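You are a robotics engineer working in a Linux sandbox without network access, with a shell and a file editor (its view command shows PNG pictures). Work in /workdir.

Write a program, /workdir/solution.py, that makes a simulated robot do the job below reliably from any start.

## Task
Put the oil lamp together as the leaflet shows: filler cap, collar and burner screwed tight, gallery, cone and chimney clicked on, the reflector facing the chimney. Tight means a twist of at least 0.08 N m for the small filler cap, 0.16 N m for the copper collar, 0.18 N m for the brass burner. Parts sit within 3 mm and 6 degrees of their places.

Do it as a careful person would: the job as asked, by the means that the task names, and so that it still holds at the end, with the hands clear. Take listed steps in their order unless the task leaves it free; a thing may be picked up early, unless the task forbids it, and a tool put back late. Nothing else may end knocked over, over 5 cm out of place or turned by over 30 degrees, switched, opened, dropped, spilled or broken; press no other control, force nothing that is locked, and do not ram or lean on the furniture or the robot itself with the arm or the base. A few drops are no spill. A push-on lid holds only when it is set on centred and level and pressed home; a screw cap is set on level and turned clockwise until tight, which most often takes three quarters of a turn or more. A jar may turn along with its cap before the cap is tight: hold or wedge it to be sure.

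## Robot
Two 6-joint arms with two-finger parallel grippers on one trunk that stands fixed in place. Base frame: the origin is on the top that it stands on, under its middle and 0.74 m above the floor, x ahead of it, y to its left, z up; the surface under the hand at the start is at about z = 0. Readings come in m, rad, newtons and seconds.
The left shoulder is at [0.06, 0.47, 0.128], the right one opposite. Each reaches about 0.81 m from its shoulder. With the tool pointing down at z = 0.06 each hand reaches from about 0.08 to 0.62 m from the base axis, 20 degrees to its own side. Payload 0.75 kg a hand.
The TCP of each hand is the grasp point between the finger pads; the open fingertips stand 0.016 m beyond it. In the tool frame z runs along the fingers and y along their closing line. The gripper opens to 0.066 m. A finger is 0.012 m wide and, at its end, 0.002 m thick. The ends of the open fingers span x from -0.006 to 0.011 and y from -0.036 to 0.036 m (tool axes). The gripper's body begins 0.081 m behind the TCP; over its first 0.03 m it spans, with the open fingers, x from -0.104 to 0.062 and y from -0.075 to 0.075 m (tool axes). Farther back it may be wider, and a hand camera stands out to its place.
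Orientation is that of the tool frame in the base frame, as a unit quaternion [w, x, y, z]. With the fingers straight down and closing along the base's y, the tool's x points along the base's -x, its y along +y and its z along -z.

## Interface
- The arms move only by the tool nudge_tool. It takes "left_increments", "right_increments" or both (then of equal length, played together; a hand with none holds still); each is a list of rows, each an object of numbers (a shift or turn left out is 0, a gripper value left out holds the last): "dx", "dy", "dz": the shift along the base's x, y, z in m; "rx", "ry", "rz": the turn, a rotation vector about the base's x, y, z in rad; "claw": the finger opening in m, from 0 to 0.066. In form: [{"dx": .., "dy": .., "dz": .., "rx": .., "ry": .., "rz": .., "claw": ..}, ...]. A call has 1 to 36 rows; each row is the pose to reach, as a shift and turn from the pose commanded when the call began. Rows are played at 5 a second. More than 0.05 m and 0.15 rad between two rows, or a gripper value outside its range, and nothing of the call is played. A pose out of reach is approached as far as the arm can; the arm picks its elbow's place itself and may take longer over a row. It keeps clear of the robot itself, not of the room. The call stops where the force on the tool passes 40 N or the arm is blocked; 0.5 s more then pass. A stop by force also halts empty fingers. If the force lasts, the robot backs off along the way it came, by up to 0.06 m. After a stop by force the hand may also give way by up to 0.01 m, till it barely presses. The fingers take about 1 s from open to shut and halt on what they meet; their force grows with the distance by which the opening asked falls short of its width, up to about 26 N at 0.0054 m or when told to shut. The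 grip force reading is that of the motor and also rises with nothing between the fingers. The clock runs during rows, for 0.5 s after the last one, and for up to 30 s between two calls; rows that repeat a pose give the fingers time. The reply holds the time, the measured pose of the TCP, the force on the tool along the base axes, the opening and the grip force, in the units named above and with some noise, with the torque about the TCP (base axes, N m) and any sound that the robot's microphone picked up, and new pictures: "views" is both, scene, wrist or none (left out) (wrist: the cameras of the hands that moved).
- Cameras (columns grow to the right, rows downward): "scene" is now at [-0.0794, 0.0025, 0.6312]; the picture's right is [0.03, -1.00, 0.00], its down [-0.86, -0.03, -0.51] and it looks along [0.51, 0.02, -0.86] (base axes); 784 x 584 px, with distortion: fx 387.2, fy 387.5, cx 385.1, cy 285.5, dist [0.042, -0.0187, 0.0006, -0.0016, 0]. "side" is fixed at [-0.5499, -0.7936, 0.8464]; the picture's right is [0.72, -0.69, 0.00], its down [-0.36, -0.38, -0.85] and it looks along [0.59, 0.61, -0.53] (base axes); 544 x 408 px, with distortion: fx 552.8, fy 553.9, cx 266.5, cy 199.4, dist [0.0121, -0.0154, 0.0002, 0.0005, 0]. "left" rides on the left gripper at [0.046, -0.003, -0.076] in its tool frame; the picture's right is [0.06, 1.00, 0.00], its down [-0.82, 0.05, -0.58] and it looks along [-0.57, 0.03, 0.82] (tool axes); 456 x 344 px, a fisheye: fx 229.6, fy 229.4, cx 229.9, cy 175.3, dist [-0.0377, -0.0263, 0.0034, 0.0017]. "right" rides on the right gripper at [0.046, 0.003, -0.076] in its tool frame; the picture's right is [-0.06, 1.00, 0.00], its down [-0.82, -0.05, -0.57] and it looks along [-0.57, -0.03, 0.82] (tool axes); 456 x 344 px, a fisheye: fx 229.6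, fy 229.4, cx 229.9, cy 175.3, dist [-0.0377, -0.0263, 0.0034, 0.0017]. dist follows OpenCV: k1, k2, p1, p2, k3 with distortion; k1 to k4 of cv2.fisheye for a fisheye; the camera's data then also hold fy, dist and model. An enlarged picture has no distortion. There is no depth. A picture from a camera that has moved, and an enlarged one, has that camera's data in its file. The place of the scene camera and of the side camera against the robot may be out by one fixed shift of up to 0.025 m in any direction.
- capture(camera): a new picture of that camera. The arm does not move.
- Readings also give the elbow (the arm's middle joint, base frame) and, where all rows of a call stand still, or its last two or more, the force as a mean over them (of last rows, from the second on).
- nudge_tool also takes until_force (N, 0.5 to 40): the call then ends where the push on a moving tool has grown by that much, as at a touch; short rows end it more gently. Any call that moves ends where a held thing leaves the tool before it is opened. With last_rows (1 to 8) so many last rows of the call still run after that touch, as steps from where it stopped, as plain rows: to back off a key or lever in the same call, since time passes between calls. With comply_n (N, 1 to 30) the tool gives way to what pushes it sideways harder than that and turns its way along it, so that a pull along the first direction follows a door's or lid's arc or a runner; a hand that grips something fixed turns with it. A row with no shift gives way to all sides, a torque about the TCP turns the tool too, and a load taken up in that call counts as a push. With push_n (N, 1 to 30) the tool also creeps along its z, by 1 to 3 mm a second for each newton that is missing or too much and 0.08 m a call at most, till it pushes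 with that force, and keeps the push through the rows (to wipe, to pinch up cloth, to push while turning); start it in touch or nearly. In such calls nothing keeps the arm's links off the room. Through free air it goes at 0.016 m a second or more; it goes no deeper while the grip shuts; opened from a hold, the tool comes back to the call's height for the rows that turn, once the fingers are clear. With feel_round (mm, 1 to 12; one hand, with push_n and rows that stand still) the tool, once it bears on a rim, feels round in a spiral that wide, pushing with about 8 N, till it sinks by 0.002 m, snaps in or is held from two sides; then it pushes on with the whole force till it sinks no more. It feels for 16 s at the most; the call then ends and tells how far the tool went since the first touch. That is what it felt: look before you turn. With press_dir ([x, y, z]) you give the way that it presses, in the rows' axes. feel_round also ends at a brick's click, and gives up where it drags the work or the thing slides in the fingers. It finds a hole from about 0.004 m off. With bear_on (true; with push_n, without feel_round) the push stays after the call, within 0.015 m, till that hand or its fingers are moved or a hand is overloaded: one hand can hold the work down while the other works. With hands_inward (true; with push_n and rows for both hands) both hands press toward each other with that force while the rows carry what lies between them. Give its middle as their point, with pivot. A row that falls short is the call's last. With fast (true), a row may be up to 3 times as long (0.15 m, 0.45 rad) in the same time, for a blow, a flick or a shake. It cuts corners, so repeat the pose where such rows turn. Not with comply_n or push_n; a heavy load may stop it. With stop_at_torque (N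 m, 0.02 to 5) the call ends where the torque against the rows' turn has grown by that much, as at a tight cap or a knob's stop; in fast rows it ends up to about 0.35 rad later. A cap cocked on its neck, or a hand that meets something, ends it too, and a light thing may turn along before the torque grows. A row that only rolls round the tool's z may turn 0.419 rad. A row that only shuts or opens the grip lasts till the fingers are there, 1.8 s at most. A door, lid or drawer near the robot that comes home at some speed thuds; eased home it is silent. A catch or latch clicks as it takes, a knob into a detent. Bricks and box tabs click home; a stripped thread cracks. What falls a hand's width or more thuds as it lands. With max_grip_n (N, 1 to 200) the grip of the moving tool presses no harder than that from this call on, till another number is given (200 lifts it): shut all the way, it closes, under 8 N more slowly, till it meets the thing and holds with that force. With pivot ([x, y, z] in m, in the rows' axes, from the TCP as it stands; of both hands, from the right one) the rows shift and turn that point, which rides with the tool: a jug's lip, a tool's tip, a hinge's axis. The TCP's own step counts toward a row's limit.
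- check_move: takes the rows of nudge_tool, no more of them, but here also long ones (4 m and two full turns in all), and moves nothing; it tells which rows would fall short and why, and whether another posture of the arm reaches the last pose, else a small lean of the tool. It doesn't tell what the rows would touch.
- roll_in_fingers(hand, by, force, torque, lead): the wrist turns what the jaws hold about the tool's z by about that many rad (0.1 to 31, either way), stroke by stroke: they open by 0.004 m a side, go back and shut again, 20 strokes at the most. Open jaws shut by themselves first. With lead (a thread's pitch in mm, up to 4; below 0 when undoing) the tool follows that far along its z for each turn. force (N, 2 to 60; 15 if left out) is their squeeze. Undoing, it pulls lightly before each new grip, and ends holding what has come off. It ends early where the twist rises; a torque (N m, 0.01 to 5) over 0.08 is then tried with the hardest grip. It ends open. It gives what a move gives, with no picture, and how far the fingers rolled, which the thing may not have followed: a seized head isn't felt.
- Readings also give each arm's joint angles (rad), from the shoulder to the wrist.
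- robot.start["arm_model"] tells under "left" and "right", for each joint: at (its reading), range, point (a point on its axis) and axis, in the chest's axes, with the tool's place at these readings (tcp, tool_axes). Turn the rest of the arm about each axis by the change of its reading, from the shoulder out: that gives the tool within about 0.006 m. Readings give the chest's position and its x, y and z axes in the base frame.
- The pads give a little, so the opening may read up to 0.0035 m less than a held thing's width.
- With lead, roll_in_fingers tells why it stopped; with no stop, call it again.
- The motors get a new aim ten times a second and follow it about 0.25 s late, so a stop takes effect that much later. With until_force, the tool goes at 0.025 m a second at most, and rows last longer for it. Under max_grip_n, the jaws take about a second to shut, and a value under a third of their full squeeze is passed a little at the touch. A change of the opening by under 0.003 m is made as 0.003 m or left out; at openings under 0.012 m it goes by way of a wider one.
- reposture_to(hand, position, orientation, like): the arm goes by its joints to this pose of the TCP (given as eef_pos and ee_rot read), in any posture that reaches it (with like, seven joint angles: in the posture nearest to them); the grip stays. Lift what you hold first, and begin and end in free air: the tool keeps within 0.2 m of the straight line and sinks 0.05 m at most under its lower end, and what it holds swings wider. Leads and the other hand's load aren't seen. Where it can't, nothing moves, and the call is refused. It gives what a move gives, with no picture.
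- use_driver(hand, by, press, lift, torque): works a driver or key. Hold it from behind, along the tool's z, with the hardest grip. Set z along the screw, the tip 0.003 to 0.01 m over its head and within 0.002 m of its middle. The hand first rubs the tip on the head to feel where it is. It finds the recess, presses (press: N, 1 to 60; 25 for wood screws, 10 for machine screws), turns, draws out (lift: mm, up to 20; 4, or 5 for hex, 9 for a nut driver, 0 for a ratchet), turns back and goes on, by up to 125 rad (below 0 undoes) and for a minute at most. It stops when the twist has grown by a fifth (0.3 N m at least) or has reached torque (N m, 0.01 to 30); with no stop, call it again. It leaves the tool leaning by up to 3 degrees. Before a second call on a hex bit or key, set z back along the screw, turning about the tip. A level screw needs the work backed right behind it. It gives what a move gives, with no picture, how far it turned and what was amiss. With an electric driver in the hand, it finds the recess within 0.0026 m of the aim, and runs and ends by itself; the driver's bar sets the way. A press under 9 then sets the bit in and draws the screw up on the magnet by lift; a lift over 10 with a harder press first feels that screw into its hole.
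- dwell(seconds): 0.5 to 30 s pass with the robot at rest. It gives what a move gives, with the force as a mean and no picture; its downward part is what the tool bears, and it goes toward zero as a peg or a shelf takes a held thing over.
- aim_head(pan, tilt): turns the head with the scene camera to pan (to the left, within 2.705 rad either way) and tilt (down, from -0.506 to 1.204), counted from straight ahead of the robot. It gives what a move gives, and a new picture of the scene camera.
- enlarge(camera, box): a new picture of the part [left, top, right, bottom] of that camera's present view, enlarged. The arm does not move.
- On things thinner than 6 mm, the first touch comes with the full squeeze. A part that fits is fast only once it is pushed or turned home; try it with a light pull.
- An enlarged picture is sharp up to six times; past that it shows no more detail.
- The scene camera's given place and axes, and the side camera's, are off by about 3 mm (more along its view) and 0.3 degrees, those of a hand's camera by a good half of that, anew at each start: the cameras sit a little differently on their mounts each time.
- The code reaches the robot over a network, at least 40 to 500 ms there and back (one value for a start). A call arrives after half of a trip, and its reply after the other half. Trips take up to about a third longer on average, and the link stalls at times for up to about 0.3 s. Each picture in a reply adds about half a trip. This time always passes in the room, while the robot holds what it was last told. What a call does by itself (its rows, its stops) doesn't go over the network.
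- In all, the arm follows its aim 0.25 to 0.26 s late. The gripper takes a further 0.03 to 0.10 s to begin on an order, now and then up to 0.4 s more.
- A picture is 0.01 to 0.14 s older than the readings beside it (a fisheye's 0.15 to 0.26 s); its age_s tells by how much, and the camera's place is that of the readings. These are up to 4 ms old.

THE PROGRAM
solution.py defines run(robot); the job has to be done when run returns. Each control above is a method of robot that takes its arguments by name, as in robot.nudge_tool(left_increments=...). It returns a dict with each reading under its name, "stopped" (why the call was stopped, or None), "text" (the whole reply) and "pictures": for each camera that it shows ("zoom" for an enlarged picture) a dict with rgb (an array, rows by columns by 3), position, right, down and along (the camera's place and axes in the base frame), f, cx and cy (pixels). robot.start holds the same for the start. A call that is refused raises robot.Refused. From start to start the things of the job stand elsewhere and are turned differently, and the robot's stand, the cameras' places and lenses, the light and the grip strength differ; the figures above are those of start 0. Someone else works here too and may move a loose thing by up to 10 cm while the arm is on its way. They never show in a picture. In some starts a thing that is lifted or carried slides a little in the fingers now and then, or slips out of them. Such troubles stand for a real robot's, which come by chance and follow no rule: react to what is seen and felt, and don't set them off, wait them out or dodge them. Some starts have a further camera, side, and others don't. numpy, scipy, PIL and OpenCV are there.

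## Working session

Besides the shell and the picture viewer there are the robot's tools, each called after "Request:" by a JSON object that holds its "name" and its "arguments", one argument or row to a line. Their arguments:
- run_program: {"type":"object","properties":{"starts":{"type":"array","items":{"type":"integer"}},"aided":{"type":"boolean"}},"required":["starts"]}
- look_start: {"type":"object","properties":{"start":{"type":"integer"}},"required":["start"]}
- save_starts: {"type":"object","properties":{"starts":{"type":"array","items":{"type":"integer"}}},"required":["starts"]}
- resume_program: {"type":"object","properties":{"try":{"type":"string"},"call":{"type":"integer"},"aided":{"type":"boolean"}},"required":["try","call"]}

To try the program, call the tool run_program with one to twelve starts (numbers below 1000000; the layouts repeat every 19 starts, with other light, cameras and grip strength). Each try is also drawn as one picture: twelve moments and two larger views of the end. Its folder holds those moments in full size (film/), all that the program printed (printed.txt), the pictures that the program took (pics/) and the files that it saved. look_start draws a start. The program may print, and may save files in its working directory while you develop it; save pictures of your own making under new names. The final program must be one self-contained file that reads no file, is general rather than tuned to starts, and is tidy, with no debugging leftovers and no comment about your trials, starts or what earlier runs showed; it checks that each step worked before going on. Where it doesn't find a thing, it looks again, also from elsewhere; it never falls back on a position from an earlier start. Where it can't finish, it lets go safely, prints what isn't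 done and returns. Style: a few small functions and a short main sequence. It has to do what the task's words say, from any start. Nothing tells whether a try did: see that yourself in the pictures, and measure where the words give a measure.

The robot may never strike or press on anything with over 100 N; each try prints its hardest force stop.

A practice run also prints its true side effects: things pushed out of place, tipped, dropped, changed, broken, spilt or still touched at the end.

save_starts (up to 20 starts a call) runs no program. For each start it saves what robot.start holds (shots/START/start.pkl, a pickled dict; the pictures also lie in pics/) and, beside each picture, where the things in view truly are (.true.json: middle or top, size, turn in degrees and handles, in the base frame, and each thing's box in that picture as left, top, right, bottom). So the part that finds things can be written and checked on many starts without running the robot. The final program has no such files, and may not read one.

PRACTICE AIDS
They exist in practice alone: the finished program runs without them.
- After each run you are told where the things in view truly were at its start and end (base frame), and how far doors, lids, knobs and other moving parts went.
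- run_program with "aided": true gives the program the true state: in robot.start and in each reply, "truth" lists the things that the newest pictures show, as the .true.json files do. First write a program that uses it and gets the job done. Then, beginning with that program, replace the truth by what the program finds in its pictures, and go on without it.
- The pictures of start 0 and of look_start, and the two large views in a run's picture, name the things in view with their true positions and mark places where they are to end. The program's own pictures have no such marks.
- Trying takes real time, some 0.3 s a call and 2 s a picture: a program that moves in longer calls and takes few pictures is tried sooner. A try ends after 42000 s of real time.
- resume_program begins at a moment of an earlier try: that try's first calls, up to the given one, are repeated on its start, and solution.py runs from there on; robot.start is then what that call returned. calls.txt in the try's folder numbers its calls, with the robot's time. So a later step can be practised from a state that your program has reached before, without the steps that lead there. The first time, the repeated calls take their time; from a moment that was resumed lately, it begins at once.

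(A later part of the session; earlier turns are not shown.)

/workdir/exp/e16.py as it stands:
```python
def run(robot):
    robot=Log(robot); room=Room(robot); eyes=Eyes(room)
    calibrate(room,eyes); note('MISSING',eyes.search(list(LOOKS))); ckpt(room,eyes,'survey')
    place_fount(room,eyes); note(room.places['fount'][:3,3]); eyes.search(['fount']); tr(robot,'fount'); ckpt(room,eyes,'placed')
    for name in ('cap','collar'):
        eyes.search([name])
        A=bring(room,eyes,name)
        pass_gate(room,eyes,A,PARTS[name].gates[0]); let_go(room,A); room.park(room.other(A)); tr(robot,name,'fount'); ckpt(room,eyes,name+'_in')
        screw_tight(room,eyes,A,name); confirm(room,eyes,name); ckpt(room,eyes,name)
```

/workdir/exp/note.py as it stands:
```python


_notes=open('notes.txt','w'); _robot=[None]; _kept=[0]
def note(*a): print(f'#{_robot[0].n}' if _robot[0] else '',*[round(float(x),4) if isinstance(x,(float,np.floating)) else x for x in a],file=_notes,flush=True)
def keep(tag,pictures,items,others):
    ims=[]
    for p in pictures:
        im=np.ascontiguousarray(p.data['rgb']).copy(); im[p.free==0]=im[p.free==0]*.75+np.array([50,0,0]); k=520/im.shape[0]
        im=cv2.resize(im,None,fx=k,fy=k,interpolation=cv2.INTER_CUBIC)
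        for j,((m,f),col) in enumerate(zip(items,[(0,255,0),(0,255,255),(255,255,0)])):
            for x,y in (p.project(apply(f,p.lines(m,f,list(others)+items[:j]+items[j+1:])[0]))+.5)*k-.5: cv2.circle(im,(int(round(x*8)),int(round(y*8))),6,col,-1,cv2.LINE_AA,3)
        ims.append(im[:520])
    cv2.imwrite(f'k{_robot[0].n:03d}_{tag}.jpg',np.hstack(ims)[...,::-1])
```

```bash
cd /workdir && ls && wc -l src/*.py exp/note.py exp/log.py exp/e16.py && cat mk.sh && cat src/00*.py src/10_geom.py src/20_arm.py
```

```text
__pycache__
c1.py
c2.pkl
c2.py
c3.py
c4.py
c5.py
c6.py
c7.py
c8.py
c9.py
cal.py
d1.pkl
d1.py
d2.py
d3.py
dev.py
dv.py
exp
mk.sh
mont.py
pics
runs
sh.pkl
shots
solution.py
src
start0
t1.py
t2.py
t3.py
t4.py
t5.py
t6.py
truth0.pkl
v
  130 src/10_geom.py
  141 src/20_arm.py
  119 src/30_shapes.py
   59 src/35_models.py
  144 src/40_vision.py
  118 src/50_room.py
  163 src/60_survey.py
  107 src/65_calib.py
  146 src/70_plan.py
  188 src/80_work.py
   13 exp/note.py
   46 exp/log.py
    9 exp/e16.py
 1383 total
# usage: mk.sh eN [checkpoint file]
cat src/*.py exp/note.py exp/log.py exp/$1.py > solution.py
if [ -n "$2" ]; then python -c "
import base64,pickle,sys
b=open('$2','rb').read(); print('resume at call',pickle.loads(b)['n'],file=sys.stderr); print('CKPT=',base64.b64encode(b))" >> solution.py; fi
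python -m py_compile solution.py
from dataclasses import dataclass, field
from functools import cached_property
from itertools import product

import cv2
import numpy as np
from scipy.optimize import least_squares
from scipy.sparse.csgraph import dijkstra
from scipy.spatial.distance import cdist
from scipy.spatial.transform import Rotation

MM = 0.001
DEG = np.pi / 180
UP = np.array([0.0, 0.0, 1.0])


class Trouble(Exception):
    """A step did not come out as it should."""


# ---------------------------------------------------------------- poses

def pose(position=(0, 0, 0), rotation=np.eye(3)):
    out = np.eye(4)
    out[:3, :3], out[:3, 3] = rotation, position
    return out


def shift(x=0.0, y=0.0, z=0.0):
    return pose((x, y, z))


def turn(x=0.0, y=0.0, z=0.0):
    return pose(rotation=cv2.Rodrigues(np.array([x, y, z], float))[0])


def inv(frame):
    return pose(-frame[:3, :3].T @ frame[:3, 3], frame[:3, :3].T)


def apply(frame, points):
    return np.asarray(points) @ frame[:3, :3].T + frame[:3, 3]


def change(new, old):
    """The shift and rotation vector, along the base axes, from one pose to another."""
    return np.r_[new[:3, 3] - old[:3, 3], Rotation.from_matrix(new[:3, :3] @ old[:3, :3].T).as_rotvec()]


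def changed(frame, step):
    return pose(frame[:3, 3] + step[:3], turn(*step[3:])[:3, :3] @ frame[:3, :3])


def size(vector):
    return float(np.linalg.norm(vector))


def wrap(angle):
    return (angle + np.pi) % (2 * np.pi) - np.pi


def heading(frame):
    return np.arctan2(frame[1, 0], frame[0, 0])


def lean(frame):
    return np.arccos(np.clip(frame[2, 2], -1, 1))


def standing(x, y, yaw=0.0, z=0.0):
    return shift(x, y, z) @ turn(z=yaw)


# ---------------------------------------------------------------- kinematics

UPPER_ARM, FOREARM, HAND_LENGTH, ELBOW_SET = 0.306, 0.3, 0.1998, 0.1959
JOINT_LOW = np.array([-3.054, -1.815, 0.035, -3.054, -1.832, -3.054])
JOINT_HIGH = np.array([3.054, 1.221, 3.106, 3.054, 2.199, 3.054])


def shoulder(side):
    """side is 1 for the left arm and -1 for the right one."""
    return np.array([0.06, 0.47 * side, 0.128])


def links(side, q):
    """The frames of the upper arm, the forearm and the tool."""
    upper = pose(shoulder(side)) @ turn(z=-side * q[0]) @ turn(y=q[1] + ELBOW_SET)
    fore = upper @ shift(z=UPPER_ARM) @ turn(y=q[2] - ELBOW_SET)
    wrist = fore @ shift(z=FOREARM) @ turn(z=-side * q[3]) @ turn(y=q[4])
    return upper, fore, wrist @ turn(z=-side * q[5]) @ shift(z=HAND_LENGTH)


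def forward(side, q):
    return links(side, q)[2]


def jacobian(side, q, point=(0, 0, 0)):
    here = forward(side, q) @ pose(point)
    return np.stack([change(forward(side, q + d) @ pose(point), here) for d in np.eye(6) * 1e-4], 1) / 1e-4


def inverse(side, tool, margin=0.1):
    """The joint angles of a tool pose, elbow up, or None where a joint would be too near its end."""
    to_wrist = tool[:3, 3] - HAND_LENGTH * tool[:3, 2] - shoulder(side)
    span = size(to_wrist)
    if not 0.1 < span < UPPER_ARM + FOREARM - 0.1 * margin:
        return None
    azimuth = np.arctan2(to_wrist[1], to_wrist[0])
    pitch = np.arccos(to_wrist[2] / span)
    upper = pitch - np.arccos((UPPER_ARM ** 2 + span ** 2 - FOREARM ** 2) / (2 * UPPER_ARM * span))
    fore = pitch + np.arccos((FOREARM ** 2 + span ** 2 - UPPER_ARM ** 2) / (2 * FOREARM * span))
    m = (turn(z=azimuth) @ turn(y=fore)).T @ tool
    q = np.array([-side * azimuth, upper - ELBOW_SET, fore - upper + ELBOW_SET, -side * np.arctan2(m[1, 2], m[0, 2]),
                  lean(m), -side * np.arctan2(m[2, 1], -m[2, 0])])
    inside = (q > JOINT_LOW + margin).all() and (q < JOINT_HIGH - margin).all()
    return q if inside and q[4] > 3 * margin else None


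def gravity_load(side, q):
    """The torque of the arm's own weight on each joint, roughly."""
    upper, fore, tool = links(side, q)
    wrist = apply(tool, [0, 0, -HAND_LENGTH])
    weights = [(apply(upper, [0, 0, 0.15]), 8.0), (apply(fore, [0, 0, 0.15]), 9.0), (apply(tool, [0, 0, -0.11]), 8.5)]
    bend = np.cross(fore[:3, 2], tool[:3, 2])
    joints = [(upper[:3, 3], upper[:3, 1], 0), (fore[:3, 3], upper[:3, 1], 1),
              (wrist, -side * fore[:3, 2], 2), (wrist, bend / (size(bend) + 1e-9), 2)]
    load = [sum(np.cross(at - origin, -weight * UP) @ axis for at, weight in weights[first:])
            for origin, axis, first in joints]
    return np.r_[0.0, load, 0.0]


# ---------------------------------------------------------------- the arms

OPEN = 0.066
SAG = np.array([0, 3.6, 2.3, 12, 5, 0]) * 1e-3           # rad of droop for each N m of load
DEAD_BAND = np.array([2.5, 11, 4.5, 2, 2.5, 3]) * 1e-3         # rad that a joint trails its command by friction
GIVE = np.array([12.5, 3.8, 3.7, 24, 13.5, 110]) * 1e-3  # rad that a joint yields to each N m


class Arm:
    """One arm. Its poses are true ones: the readings with the calibrated joint offsets added."""

    def __init__(self, robot, name):
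        self.robot, self.name, self.side = robot, name, 1 if name == "left" else -1
        self.offsets = np.zeros(6)
        self.bias = np.zeros(6)          # what the commands have lately needed beyond the known droop
        self.way = np.zeros(6)           # the side from which each joint came at the last exact move
        self.take(robot.start)
        self.command = self.aim_for(self.q)
        self.lens = robot.start["pictures"][name]
        self.mount = inv(self.tool) @ camera_frame(self.lens)
        self.load = None                 # the name of the held thing and its frame in the tool's

    def take(self, reply):
        self.reply = reply
        self.angles = list(reply[self.name + "_joint angles"])
        angles = np.delete(self.angles, 2)
        miss = np.r_[reply[self.name + "_eef_pos"] - forward(self.side, angles)[:3, 3], 0, 0, 0]
        rows = jacobian(self.side, angles)[:3]
        self.read = angles + rows.T @ np.linalg.solve(rows @ rows.T + 0.01 * np.eye(3), miss[:3])
        self.opening = reply[self.name + "_opening"]
        self.force = np.array(reply.get(self.name + "_mean force", reply[self.name + "_force"]))
        self.moment = np.array(reply[self.name + "_moment"])

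    @property
    def q(self):
        return self.read + self.offsets

    @property
    def tool(self):
        return forward(self.side, self.q)

    def aim_for(self, q):
        """The command that takes the joints to q, friction aside."""
        return q - self.offsets - SAG * gravity_load(self.side, q) + self.bias

    def play(self, commands, claw=None, may_stop=False, **options):
        """Send joint commands as rows. Returns whether all of them were played."""
        commands, done = list(commands), True
        while commands and done:
            batch, commands = commands[:36], commands[36:]
            start = forward(self.side, self.command)
            rows = [dict(zip(("dx", "dy", "dz", "rx", "ry", "rz"), change(forward(self.side, q), start).tolist()))
                    for q in batch]
            if claw is not None:
                rows = [dict(row, claw=float(claw)) for row in rows]
            self.take(self.robot.nudge_tool(**{self.name + "_increments": rows}, **options))
            self.command = batch[-1]
            done = self.reply["stopped"] is None and not any("out of reach" in key for key in self.reply)
        if not done:
            self.command = self.read.copy()
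            if not may_stop:
                raise Trouble(f"the {self.name} hand was stopped: {self.reply['stopped'] or 'out of reach'}")
        return done

    def restate(self):
        """Give the motors their command outright: at first, and after a stop, it is known only roughly."""
        tool = forward(self.side, self.command)
        self.take(self.robot.reposture_to(hand=self.name, position=tool[:3, 3].tolist(), like=self.angles,
                                          orientation=np.roll(Rotation.from_matrix(tool[:3, :3]).as_quat(), 1).tolist()))

    def ramp(self, start, end, step):
        """Joint commands from start to end, with the tool going step metres a row at most."""
        count = 1
        while True:
            path = [start + (end - start) * k / count for k in range(count + 1)]
            tools = [forward(self.side, q) for q in path]
            moves = np.array([change(b, a) for a, b in zip(tools, tools[1:])])
            need = max(np.linalg.norm(moves[:, :3], axis=1).max() / step, np.linalg.norm(moves[:, 3:], axis=1).max() / 0.14)
            if need <= 1:
                return path[1:]
            count = max(count + 1, int(count * need))

    def joints_for(self, tool):
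        q = inverse(self.side, tool, margin=0.02)
        if q is None:
            raise Trouble(f"the {self.name} arm does not reach a pose")
        return q

    def settle(self, tool, point=(0, 0, 0), onward=-UP, within=0.7 * MM):
        """Go exactly to a pose. Each joint comes in the way that it will go onward, so its friction stays the same."""
        q = self.joints_for(tool)
        self.way = np.where(np.linalg.solve(jacobian(self.side, q), np.r_[onward, 0, 0, 0]) < -0.15, -1, 1)
        for gain in (0.9, 0.6, 0.5, 0.4, 0.4):
            end = self.aim_for(q) + self.way * DEAD_BAND
            back = end - self.way * (2 * DEAD_BAND + 0.006)
            self.play(self.ramp(self.command, back, 0.015) + [back, end, end])
            self.bias += gain * (q - self.q)
            miss = apply(tool, point) - apply(self.tool, point)
            note("   settle", miss * 1000)
            if size(miss * [1, 1, 0.5]) < within:
                return

    def advance(self, tool, step=0.004):
        """Go on from a settled pose. What stops the hand meets a push of about a newton a millimetre."""
        end = self.aim_for(self.joints_for(tool)) + self.way * DEAD_BAND
        self.play(self.ramp(self.command, end, step) + [end])

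    def press(self, newtons, tool=None):
        """Bear straight down on what the hand holds or touches; below zero, pull it up; at zero, let it be."""
        q = self.q if tool is None else self.joints_for(tool)
        give = GIVE * jacobian(self.side, q)[2] * -newtons
        end = self.aim_for(q) + give + np.sign(give) * np.minimum(np.abs(give), DEAD_BAND)
        self.play(self.ramp(self.command, end, 0.006) + [end] * 2)

    def wrist_room(self, way):
        """How far the wrist can still roll, clockwise (1) or back (-1)."""
        return JOINT_HIGH[5] - 0.12 + way * self.side * self.read[5]

    def twist(self, angle, step, **options):
        """Roll the wrist, clockwise as the hand looks. Returns whether it got there."""
        count, steps = int(abs(angle) / step) + 1, np.eye(6)[5] * -self.side * angle
        return self.play([self.command + steps * k / count for k in range(1, count + 1)], may_stop=True, **options)

    def glide(self, tool, step=0.02):
        """Go to a pose in a straight line."""
        start, way = self.tool, change(tool, self.tool)
        count = int(max(size(way[:3]) / 0.02, size(way[3:]) / 0.14)) + 1
        self.travel([self.joints_for(changed(start, way * k / count)) for k in range(1, count + 1)], step)

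    def travel(self, waypoints, step=0.04, **options):
        """Go through free air by way of these joint angles."""
        path, start = [], self.command
        for q in waypoints:
            end = self.aim_for(q)
            path, start = path + self.ramp(start, end, step), end
        self.play(path + [start], **options)

    def grip(self, width):
        self.play([self.command] * 2, claw=width)cat: 'src/00*.py': No such file or directory
```

```bash
cd /workdir && cat src/30_shapes.py src/35_models.py src/40_vision.py
```

```text
# ---------------------------------------------------------------- shapes (sizes in mm)

class Lathe:
    """A body of revolution. Its outline runs up the outside; sharp lists the corners that show as lines."""
    CELL, BORDER = 0.25 * MM, 0.03

    def __init__(self, outline, sharp=(), at=np.eye(4), glass=False):
        self.outline, self.sharp, self.frame, self.glass = np.array(outline, float) * MM, sharp, at, glass
        self.low = np.array([0, self.outline[:, 1].min() - self.BORDER])
        self.high = self.outline.max(0) + self.BORDER

    @cached_property
    def field(self):
        solid = np.zeros(((self.high - self.low) / self.CELL + 2).astype(int)[::-1], np.uint8)
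        cv2.fillPoly(solid, [np.round((self.outline - self.low) / self.CELL).astype(np.int32)], 1)
        return (cv2.distanceTransform(1 - solid, cv2.DIST_L2, 5) - cv2.distanceTransform(solid, cv2.DIST_L2, 5)
                + solid) * self.CELL

    def distance(self, points):
        r, z = np.hypot(points[..., 0], points[..., 1]), points[..., 2]
        near_r, near_z = np.minimum(r, self.high[0]), np.clip(z, self.low[1], self.high[1])
        cell = self.field[((near_z - self.low[1]) / self.CELL + 0.5).astype(int), (near_r / self.CELL + 0.5).astype(int)]
        return cell + np.hypot(r - near_r, z - near_z)

    def edges(self, eye):
        """Points on the lines and outlines that face the eye, their tangents, and which of them show."""
        steps = np.diff(self.outline, axis=0)
        lengths = np.linalg.norm(steps, axis=1)
        normals = np.stack([steps[:, 1], -steps[:, 0]], 1) / lengths[:, None]
        found = []
        for i, (r, z) in enumerate(self.outline[1:-1], 1):
            angles = np.linspace(0, 2 * np.pi, 120 if r > 0.045 else 64 if r > 0.0145 else 40, endpoint=False)
            c, s = np.cos(angles), np.sin(angles)
            a, b = (n[0] * (eye[0] * c + eye[1] * s - r) + n[1] * (eye[2] - z) > 0 for n in normals[i - 1:i + 1])
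            shows = (a | b | self.glass) if i in self.sharp else a != b
            found.append((np.stack([r * c, r * s, z + 0 * c], 1), np.stack([-s, c, 0 * c], 1), shows))
        for start, step, length, normal in zip(self.outline, steps, lengths, normals):
            if step[1] > 1.5 * MM:
                count = 2 if length < 0.0055 else 5 if length < 0.0165 else 10
                r, z = (start + np.linspace(0, 1, 2 * count + 1)[1::2, None] * step).T
                cosine = (start[0] - normal[1] * (eye[2] - start[1]) / normal[0]) / (np.hypot(*eye[:2]) + 1e-9)
                for way in (1, -1):
                    angle = np.arctan2(eye[1], eye[0]) + way * np.arccos(np.clip(cosine, -1, 1))
                    c, s = np.cos(angle), np.sin(angle)
                    tangent = np.tile([step[0] * c, step[0] * s, step[1]] / length, (count, 1))
                    found.append((np.stack([r * c, r * s, z], 1), tangent, np.full(count, abs(cosine) < 1)))
        return [np.concatenate(column) for column in zip(*found)]

    def skin(self):
        angles = np.linspace(0, 2 * np.pi, 12, endpoint=False)
        return np.array([(r * np.cos(a), r * np.sin(a), z) for r, z in self.outline if r > 0 for a in angles])


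class Box:
    """A block. One of no height is only a drawn rectangle."""
    glass = False

    def __init__(self, xs, ys, zs, at=np.eye(4)):
        low, high = np.array([xs, ys, zs], float).T * MM
        self.frame, self.half = at @ pose((low + high) / 2), (high - low) / 2

    def distance(self, points):
        outside = np.abs(points) - self.half
        return np.linalg.norm(np.maximum(outside, 0), axis=-1) + np.minimum(outside.max(-1), 0)

    def edges(self, eye):
        points, tangents = [], []
        for axis in np.flatnonzero(self.half):
            count = 3 if self.half[axis] < 0.0035 else 6 if self.half[axis] < 0.025 else 20
            for corner in product((-1.0, 1.0), repeat=2):
                signs = np.insert(np.tile(corner, (count, 1)), axis, np.linspace(-1, 1, 2 * count + 1)[1::2], 1)
                if self.half[2] > 0 or signs[0, 2] > 0:
                    points.append(signs * self.half)
                    tangents.append(np.tile(np.eye(3)[axis], (count, 1)))
        points = np.concatenate(points)
        return points, np.concatenate(tangents), np.ones(len(points), bool)

    def skin(self):
        return np.array(list(product(*(np.linspace(-h, h, 2 + int(h / 0.008)) for h in self.half))))


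class Model:
    """Shapes that move as one, each with its frame."""

    def __init__(self, *shapes):
        self.pieces = [(shape.frame, shape) for shape in shapes]

    def joined(self, other, frame):
        both = Model()
        both.pieces = self.pieces + [(frame @ inner, shape) for inner, shape in other.pieces]
        return both

    @cached_property
    def skin(self):
        return np.concatenate([apply(frame, shape.skin()) for frame, shape in self.pieces])

    @cached_property
    def ball(self):
        middle = (self.skin.min(0) + self.skin.max(0)) / 2
        return middle, np.linalg.norm(self.skin - middle, axis=1).max()

    def distance(self, points, within=0.04, opaque=False):
        """How far points in the model's frame lie from it; farther off than within, it may tell too little."""
        middle, radius = self.ball
        result = np.linalg.norm(points - middle, axis=-1) - radius
        near = result < within
        if near.any():
            result[near] = np.min([shape.distance(apply(inv(frame), points[near])) + (opaque and shape.glass)
                                   for frame, shape in self.pieces], 0)
        return result

    def edges(self, eye):
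        found = []
        for frame, shape in self.pieces:
            points, tangents, shows = shape.edges(apply(inv(frame), eye))
            found.append((apply(frame, points), tangents @ frame[:3, :3].T, shows))
        return [np.concatenate(column) for column in zip(*found)]


# ---------------------------------------------------------------- the things

FILLER = shift(-0.0504, -0.0141)
MODELS = {
    "fount": Model(
        Lathe([(0, 0), (69, 0), (69, 2.8), (66.6, 2.8), (66.6, 38.3), (62.5, 46.9), (15, 53), (15, 66), (11, 66),
               (11, 10), (0, 10)], {2, 5, 7, 8}),
        Lathe([(0, 48), (8, 48), (8, 64), (5.9, 64), (5.9, 49), (0, 49)], {2, 3}, FILLER),
        Box((-12.9, 12.9), (62, 78.3), (4, 45.6)), Box((-8.8, 8.8), (70, 75.3), (45.6, 45.6))),
    "cap": Model(Lathe([(0, 0), (11.8, 0), (12.5, 1.2), (12.5, 19), (11.1, 20.4), (0, 20.4)], {4})),
    "collar": Model(Lathe([(0, 0), (19, 0), (20, 1.4), (20, 12.3), (19.1, 13.3), (13, 13.3), (13, 25.2), (12.2, 26),
                           (8.5, 26), (8.5, 1), (0, 1)], {4, 5, 7, 8})),
    "wick": Model(Lathe([(0, 0), (5, 0), (5, 52), (6.6, 52), (7.9, 54), (7.9, 67), (11, 67), (11, 69), (6.5, 69),
                         (6.5, 94), (5, 95.5), (5, 101), (0, 101)], {3, 7, 8, 11})),
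    "burner": Model(
        Lathe([(0, 0), (18, 0), (21.8, 4.7), (21.8, 22), (21.2, 23), (10.9, 23), (10.9, 32), (10, 33), (7.15, 33),
               (7.15, 1), (0, 1)], {4, 5, 7, 8}),
        Lathe([(0, 22), (1.2, 22), (1.2, 32.2), (5.9, 32.2), (5.9, 34.2), (0, 34.2)], {3, 4},
              shift(z=0.015) @ turn(y=np.pi / 2))),
    "gallery": Model(Lathe([(11.5, 0.1), (11.6, 0), (29.6, 0), (29.6, 8.7), (26.9, 8.7), (26.9, 2.5), (11.5, 2.5),
                            (11.5, 0)], {3, 4, 6})),
    "cone": Model(Lathe([(0, 0), (16, 0), (16, 19.5), (14.4, 25), (10.3, 29), (7, 31), (6.4, 31), (6.4, 1), (0, 1)],
                        {6})),
    "chimney": Model(Lathe([(0, 0), (24.6, 0), (25, 8), (25.5, 16), (28.2, 24), (31.1, 32), (34.3, 40), (36, 48),
                            (36.9, 56), (35.8, 66), (33.1, 78), (28.3, 92), (23.5, 108), (20.1, 128), (19.8, 150),
                            (0, 150)], {1, 14}, glass=True)),
    "reflector": Model(
        Box((-7.9, 7.9), (-1.8, 1.8), (0, 110)),
        Lathe([(0, 1.1), (18, 2.2), (35, 5.2), (49.9, 9.5), (49.9, 10.3), (0, 3)], {3, 4},
              shift(z=0.1345) @ turn(x=np.pi / 2))),
    "holder": Model(Box((-77.5, 77.5), (-36, 36), (0, 5)), Box((-60.3, -32), (-14, 14), (5, 45)),
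                    Box((10.6, 45.2), (-13.4, 13.4), (5, 31))),
    "leaflet": Model(Box((-212, 212), (0, 304), (-3, 0), turn(x=60 * DEG)), Box((-212, 212), (0, 190), (0, 3)),
                     Box((-212, 212), (120, 190), (0, 200))),
}
IN_HOLDER = {"wick": shift(-0.0462, 0, 0.005), "reflector": shift(0.0279, 0, 0.005) @ turn(x=1.7 * DEG)}

MAST = Model(Lathe([(0, 0), (56, 0), (56, 30), (50, 60), (42, 120), (0, 120)]),
             Lathe([(0, 0), (32, 0), (32, 450), (0, 450)], at=shift(z=0.1) @ turn(y=-17.5 * DEG)))
PLINTH = Model(Lathe([(0, 0), (110, 0), (110, 20), (80, 80), (60, 80), (60, 160), (0, 160)]),
               Box((-220, 0), (-55, 55), (0, 75)))
UPPER_LINK = Model(Box((-65, 30), (-45, 45), (-20, 330)))
FORE_LINK = Model(Box((-32, 32), (-40, 40), (-30, 325)))
PALM = Model(Box((-30, 30), (-76, 76), (-95, -70)), Box((36, 60), (-12, 12), (-88, -64)),
             Box((-110, -30), (-32, 32), (-135, -88)), Box((-32, 25), (-36, 36), (-200, -95)))
WHOLE_HAND = PALM.joined(Model(Box((-31, 31), (-64, 64), (-70, 16))), np.eye(4))
TIP = 0.016


def finger(opening, way):
    """Points on one finger, in the tool's frame."""
    points = []
    for z in (16, 9, 0, -10, -21, -33, -45, -58, -70):
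        back = min((16 - z) / 61, 1)
        points += [(x * (6 + 25 * back), way * (opening / MM / 2 + y * (2 + 28 * back)), z)
                   for x in (-1, -0.5, 0, 0.5, 1) for y in (0, 1)]
    return np.array(points) * MM


# ---------------------------------------------------------------- fitting shapes to pictures

def camera_frame(data):
    return pose(data["position"], np.stack([data["right"], data["down"], data["along"]], 1))


def project(data, frame, points):
    x, y, z = np.moveaxis(apply(inv(frame), points), -1, 0)
    k = data.get("dist")
    if data.get("model") == "fisheye":
        r = np.hypot(x, y) + 1e-12
        t = np.minimum(np.arctan2(r, z), 1.3)
        scale = t * (1 + k[0] * t ** 2 + k[1] * t ** 4 + k[2] * t ** 6 + k[3] * t ** 8) / r
    else:
        z = np.maximum(z, 0.005)
        r2 = np.minimum((x * x + y * y) / z ** 2, 2.0)
        scale = (1 if k is None else 1 + k[0] * r2 + k[1] * r2 ** 2) / z
    return np.stack([data["cx"] + data["f"] * x * scale, data["cy"] + data.get("fy", data["f"]) * y * scale], -1)


class Picture:
    """A picture, the true frame of its camera, and convex bodies in front of everything else."""

    def __init__(self, data, frame, in_front=()):
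        self.data, self.frame = data, frame
        self.image = cv2.GaussianBlur(data["rgb"].astype(np.float32), (0, 0), 0.8)
        self.free = np.zeros(self.image.shape[:2], np.uint8)
        self.free[4:-4, 4:-4] = cv2.erode((self.image.max(2) > 3).astype(np.uint8), np.ones((7, 7)))[4:-4, 4:-4]
        for corners in in_front:
            outline = cv2.convexHull(np.clip(self.project(corners), -3e3, 3e3).astype(np.int32))
            cv2.fillConvexPoly(self.free, outline, 0)
            cv2.polylines(self.free, [outline], True, 0, 5)

    @property
    def eye(self):
        return self.frame[:3, 3]

    def project(self, points):
        return project(self.data, self.frame, points)

    def shows(self, pixels):
        x, y = np.clip(np.round(pixels).astype(int), 0, np.array(self.free.shape[::-1]) - 1).T
        return self.free[y, x] > 0

    def pixel_size(self, point):
        return 1e-4 / size(self.project(point + 1e-4 * self.frame[:3, 0]) - self.project(point))

    def lines(self, model, frame, others=()):
        """The model's edge points in view, in its own frame, with their tangents."""
        eye = apply(inv(frame), self.eye)
        points, tangents, shows = model.edges(eye)
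        shows &= self.shows(self.project(apply(frame, points)))
        points, tangents = points[shows], tangents[shows]
        way = (eye - points) / np.linalg.norm(eye - points, axis=1)[:, None]
        rays = points[:, None] + way[:, None] * np.geomspace(0.7 * MM, 0.07, 36)[:, None]
        clear = model.distance(rays, opaque=True).min(1, initial=1) > -0.2 * MM
        rays = points[:, None] + way[:, None] * np.arange(0.002, min(size(eye), 0.25), 0.003)[:, None]
        for other, place in others:
            clear &= other.distance(apply(inv(place) @ frame, rays), opaque=True).min(1, initial=1) > 1 * MM
        return points[clear], tangents[clear]

    def pixels_and_normals(self, points, tangents):
        pixels = self.project(points)
        along = self.project(points + 1e-4 * tangents) - pixels
        return pixels, along[:, ::-1] * [-1, 1] / (np.linalg.norm(along, axis=1)[:, None] + 1e-12)

    def nearest_edges(self, pixels, normals, reach):
        """How far along each normal the best edge lies, and its contrast."""
        steps = np.arange(-reach - 2, reach + 3)
        beside = np.array([-1.5, 0, 1.5])[:, None, None] * (normals[:, ::-1] * [-1, 1])[:, None, None]
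        spots = (pixels[:, None, None] + steps[:, None] * normals[:, None, None] + beside).astype(np.float32)
        colours = cv2.remap(self.image, spots.reshape(-1, len(steps), 2), None, cv2.INTER_LINEAR,
                            borderMode=cv2.BORDER_REPLICATE).reshape(len(pixels), 3, -1, 3).mean(1)
        slope = np.linalg.norm(colours[:, 2:] - colours[:, :-2], axis=2)
        before, here, after = slope[:, :-2], slope[:, 1:-1], slope[:, 2:]
        contrast = np.where((here >= before) & (here > after), here / (colours[:, 2:-2].mean(2) + 30), 0)
        best = np.arange(len(pixels)), (np.sqrt(contrast) * np.exp(-1.4 * (steps[2:-2] / reach) ** 2)).argmax(1)
        peak = 0.5 * (before - after)[best] / np.minimum((before - 2 * here + after)[best], -1e-6)
        return steps[2:-2][best[1]] + np.clip(peak, -0.5, 0.5), contrast[best]

    @cached_property
    def edge_maps(self):
        """Edge strength for each of twelve directions of the normal."""
        smooth = cv2.GaussianBlur(self.image, (0, 0), 1.0)
        scale = 8 * 0.04 * (smooth.mean(2, keepdims=True) + 30)
        gx, gy = cv2.Sobel(smooth, -1, 1, 0) / scale, cv2.Sobel(smooth, -1, 0, 1) / scale
        xx, xy, yy = (gx * gx).sum(2), (gx * gy).sum(2), (gy * gy).sum(2)
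        slopes = [np.sqrt(np.abs(xx * np.cos(a) ** 2 + xy * np.sin(2 * a) + yy * np.sin(a) ** 2))
                  for a in np.arange(12) * np.pi / 12]
        strengths = [np.tanh(np.maximum(slopes[k] - 0.7 * slopes[k - 6], 0)) * self.free for k in range(12)]
        return [cv2.GaussianBlur(strength.astype(np.float32), (0, 0), 1.5) for strength in strengths]

    def slide(self, model, frame, radius, others=(), level=True):
        """Slide the model, level or across the view, by up to radius metres. Returns its best frame and the score."""
        points, tangents = self.lines(model, frame, others)
        if len(points) < 15:
            return frame, 0.0
        middle = apply(frame, points.mean(0))
        reach = int(min(radius / self.pixel_size(middle), 150)) + 1
        pixels, normals = self.pixels_and_normals(apply(frame, points), tangents @ frame[:3, :3].T)
        maps = [np.pad(edge_map, reach) for edge_map in self.edge_maps]
        bins = np.round(np.arctan2(normals[:, 1], normals[:, 0]) / np.pi * 12).astype(int) % 12
        score = sum(maps[k][y:y + 2 * reach + 1, x:x + 2 * reach + 1]
                    for k, (x, y) in zip(bins, np.round(pixels).astype(int))) / len(points)
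        offset = np.array(np.unravel_index(score.argmax(), score.shape))[::-1] - reach
        ways = np.eye(3)[:2] if level else np.linalg.svd([middle - self.eye])[2][1:]
        slopes = (self.project(middle + 1e-4 * ways) - self.project(middle)).T / 1e-4
        return pose(np.linalg.solve(slopes, offset) @ ways) @ frame, float(score.max())


class Fit:
    """Pull a model onto the edges of some pictures.

    doubt holds how far (m) and how much (rad) it may be from the guess, along and about the base axes.
    """

    def __init__(self, model, pictures, guess, doubt, others=(), start=None, reaches=(14, 11, 8, 6, 4, 3, 3)):
        self.frame = guess if start is None else start
        prior = np.diag(1 / np.asarray(doubt) ** 2)
        for reach in reaches:
            self.information, pull, matches = np.zeros((6, 6)), np.zeros(6), [np.zeros(0, bool)]
            for picture in pictures:
                points, tangents = picture.lines(model, self.frame, others)
                if len(points):
                    slopes, offsets, contrast = self.measure(picture, points, tangents, reach)
                    spread = max(0.5, reach / 4)
                    weights = np.clip((contrast - 0.03) / 0.1, 0, 1) / (spread ** 2 + offsets ** 2) / 3
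                    self.information += slopes.T @ (slopes * weights[:, None])
                    pull += slopes.T @ (weights * offsets)
                    matches.append((np.abs(offsets) < 1.2) & (contrast > 0.04))
            pull -= prior @ change(self.frame, guess)
            self.frame = changed(self.frame, np.linalg.solve(self.information + prior, pull))
        matches = np.concatenate(matches)
        self.match = matches.sum() / max(len(matches), 40)

    def measure(self, picture, points, tangents, reach):
        points = apply(self.frame, points)
        pixels, normals = picture.pixels_and_normals(points, tangents @ self.frame[:3, :3].T)
        moves = np.stack([((picture.project(points + 1e-4 * axis) - pixels) * normals).sum(1) / 1e-4
                          for axis in np.eye(3)], 1)
        slopes = np.hstack([moves, np.cross(points - self.frame[:3, 3], moves)])
        return slopes, *picture.nearest_edges(pixels, normals, reach)
```

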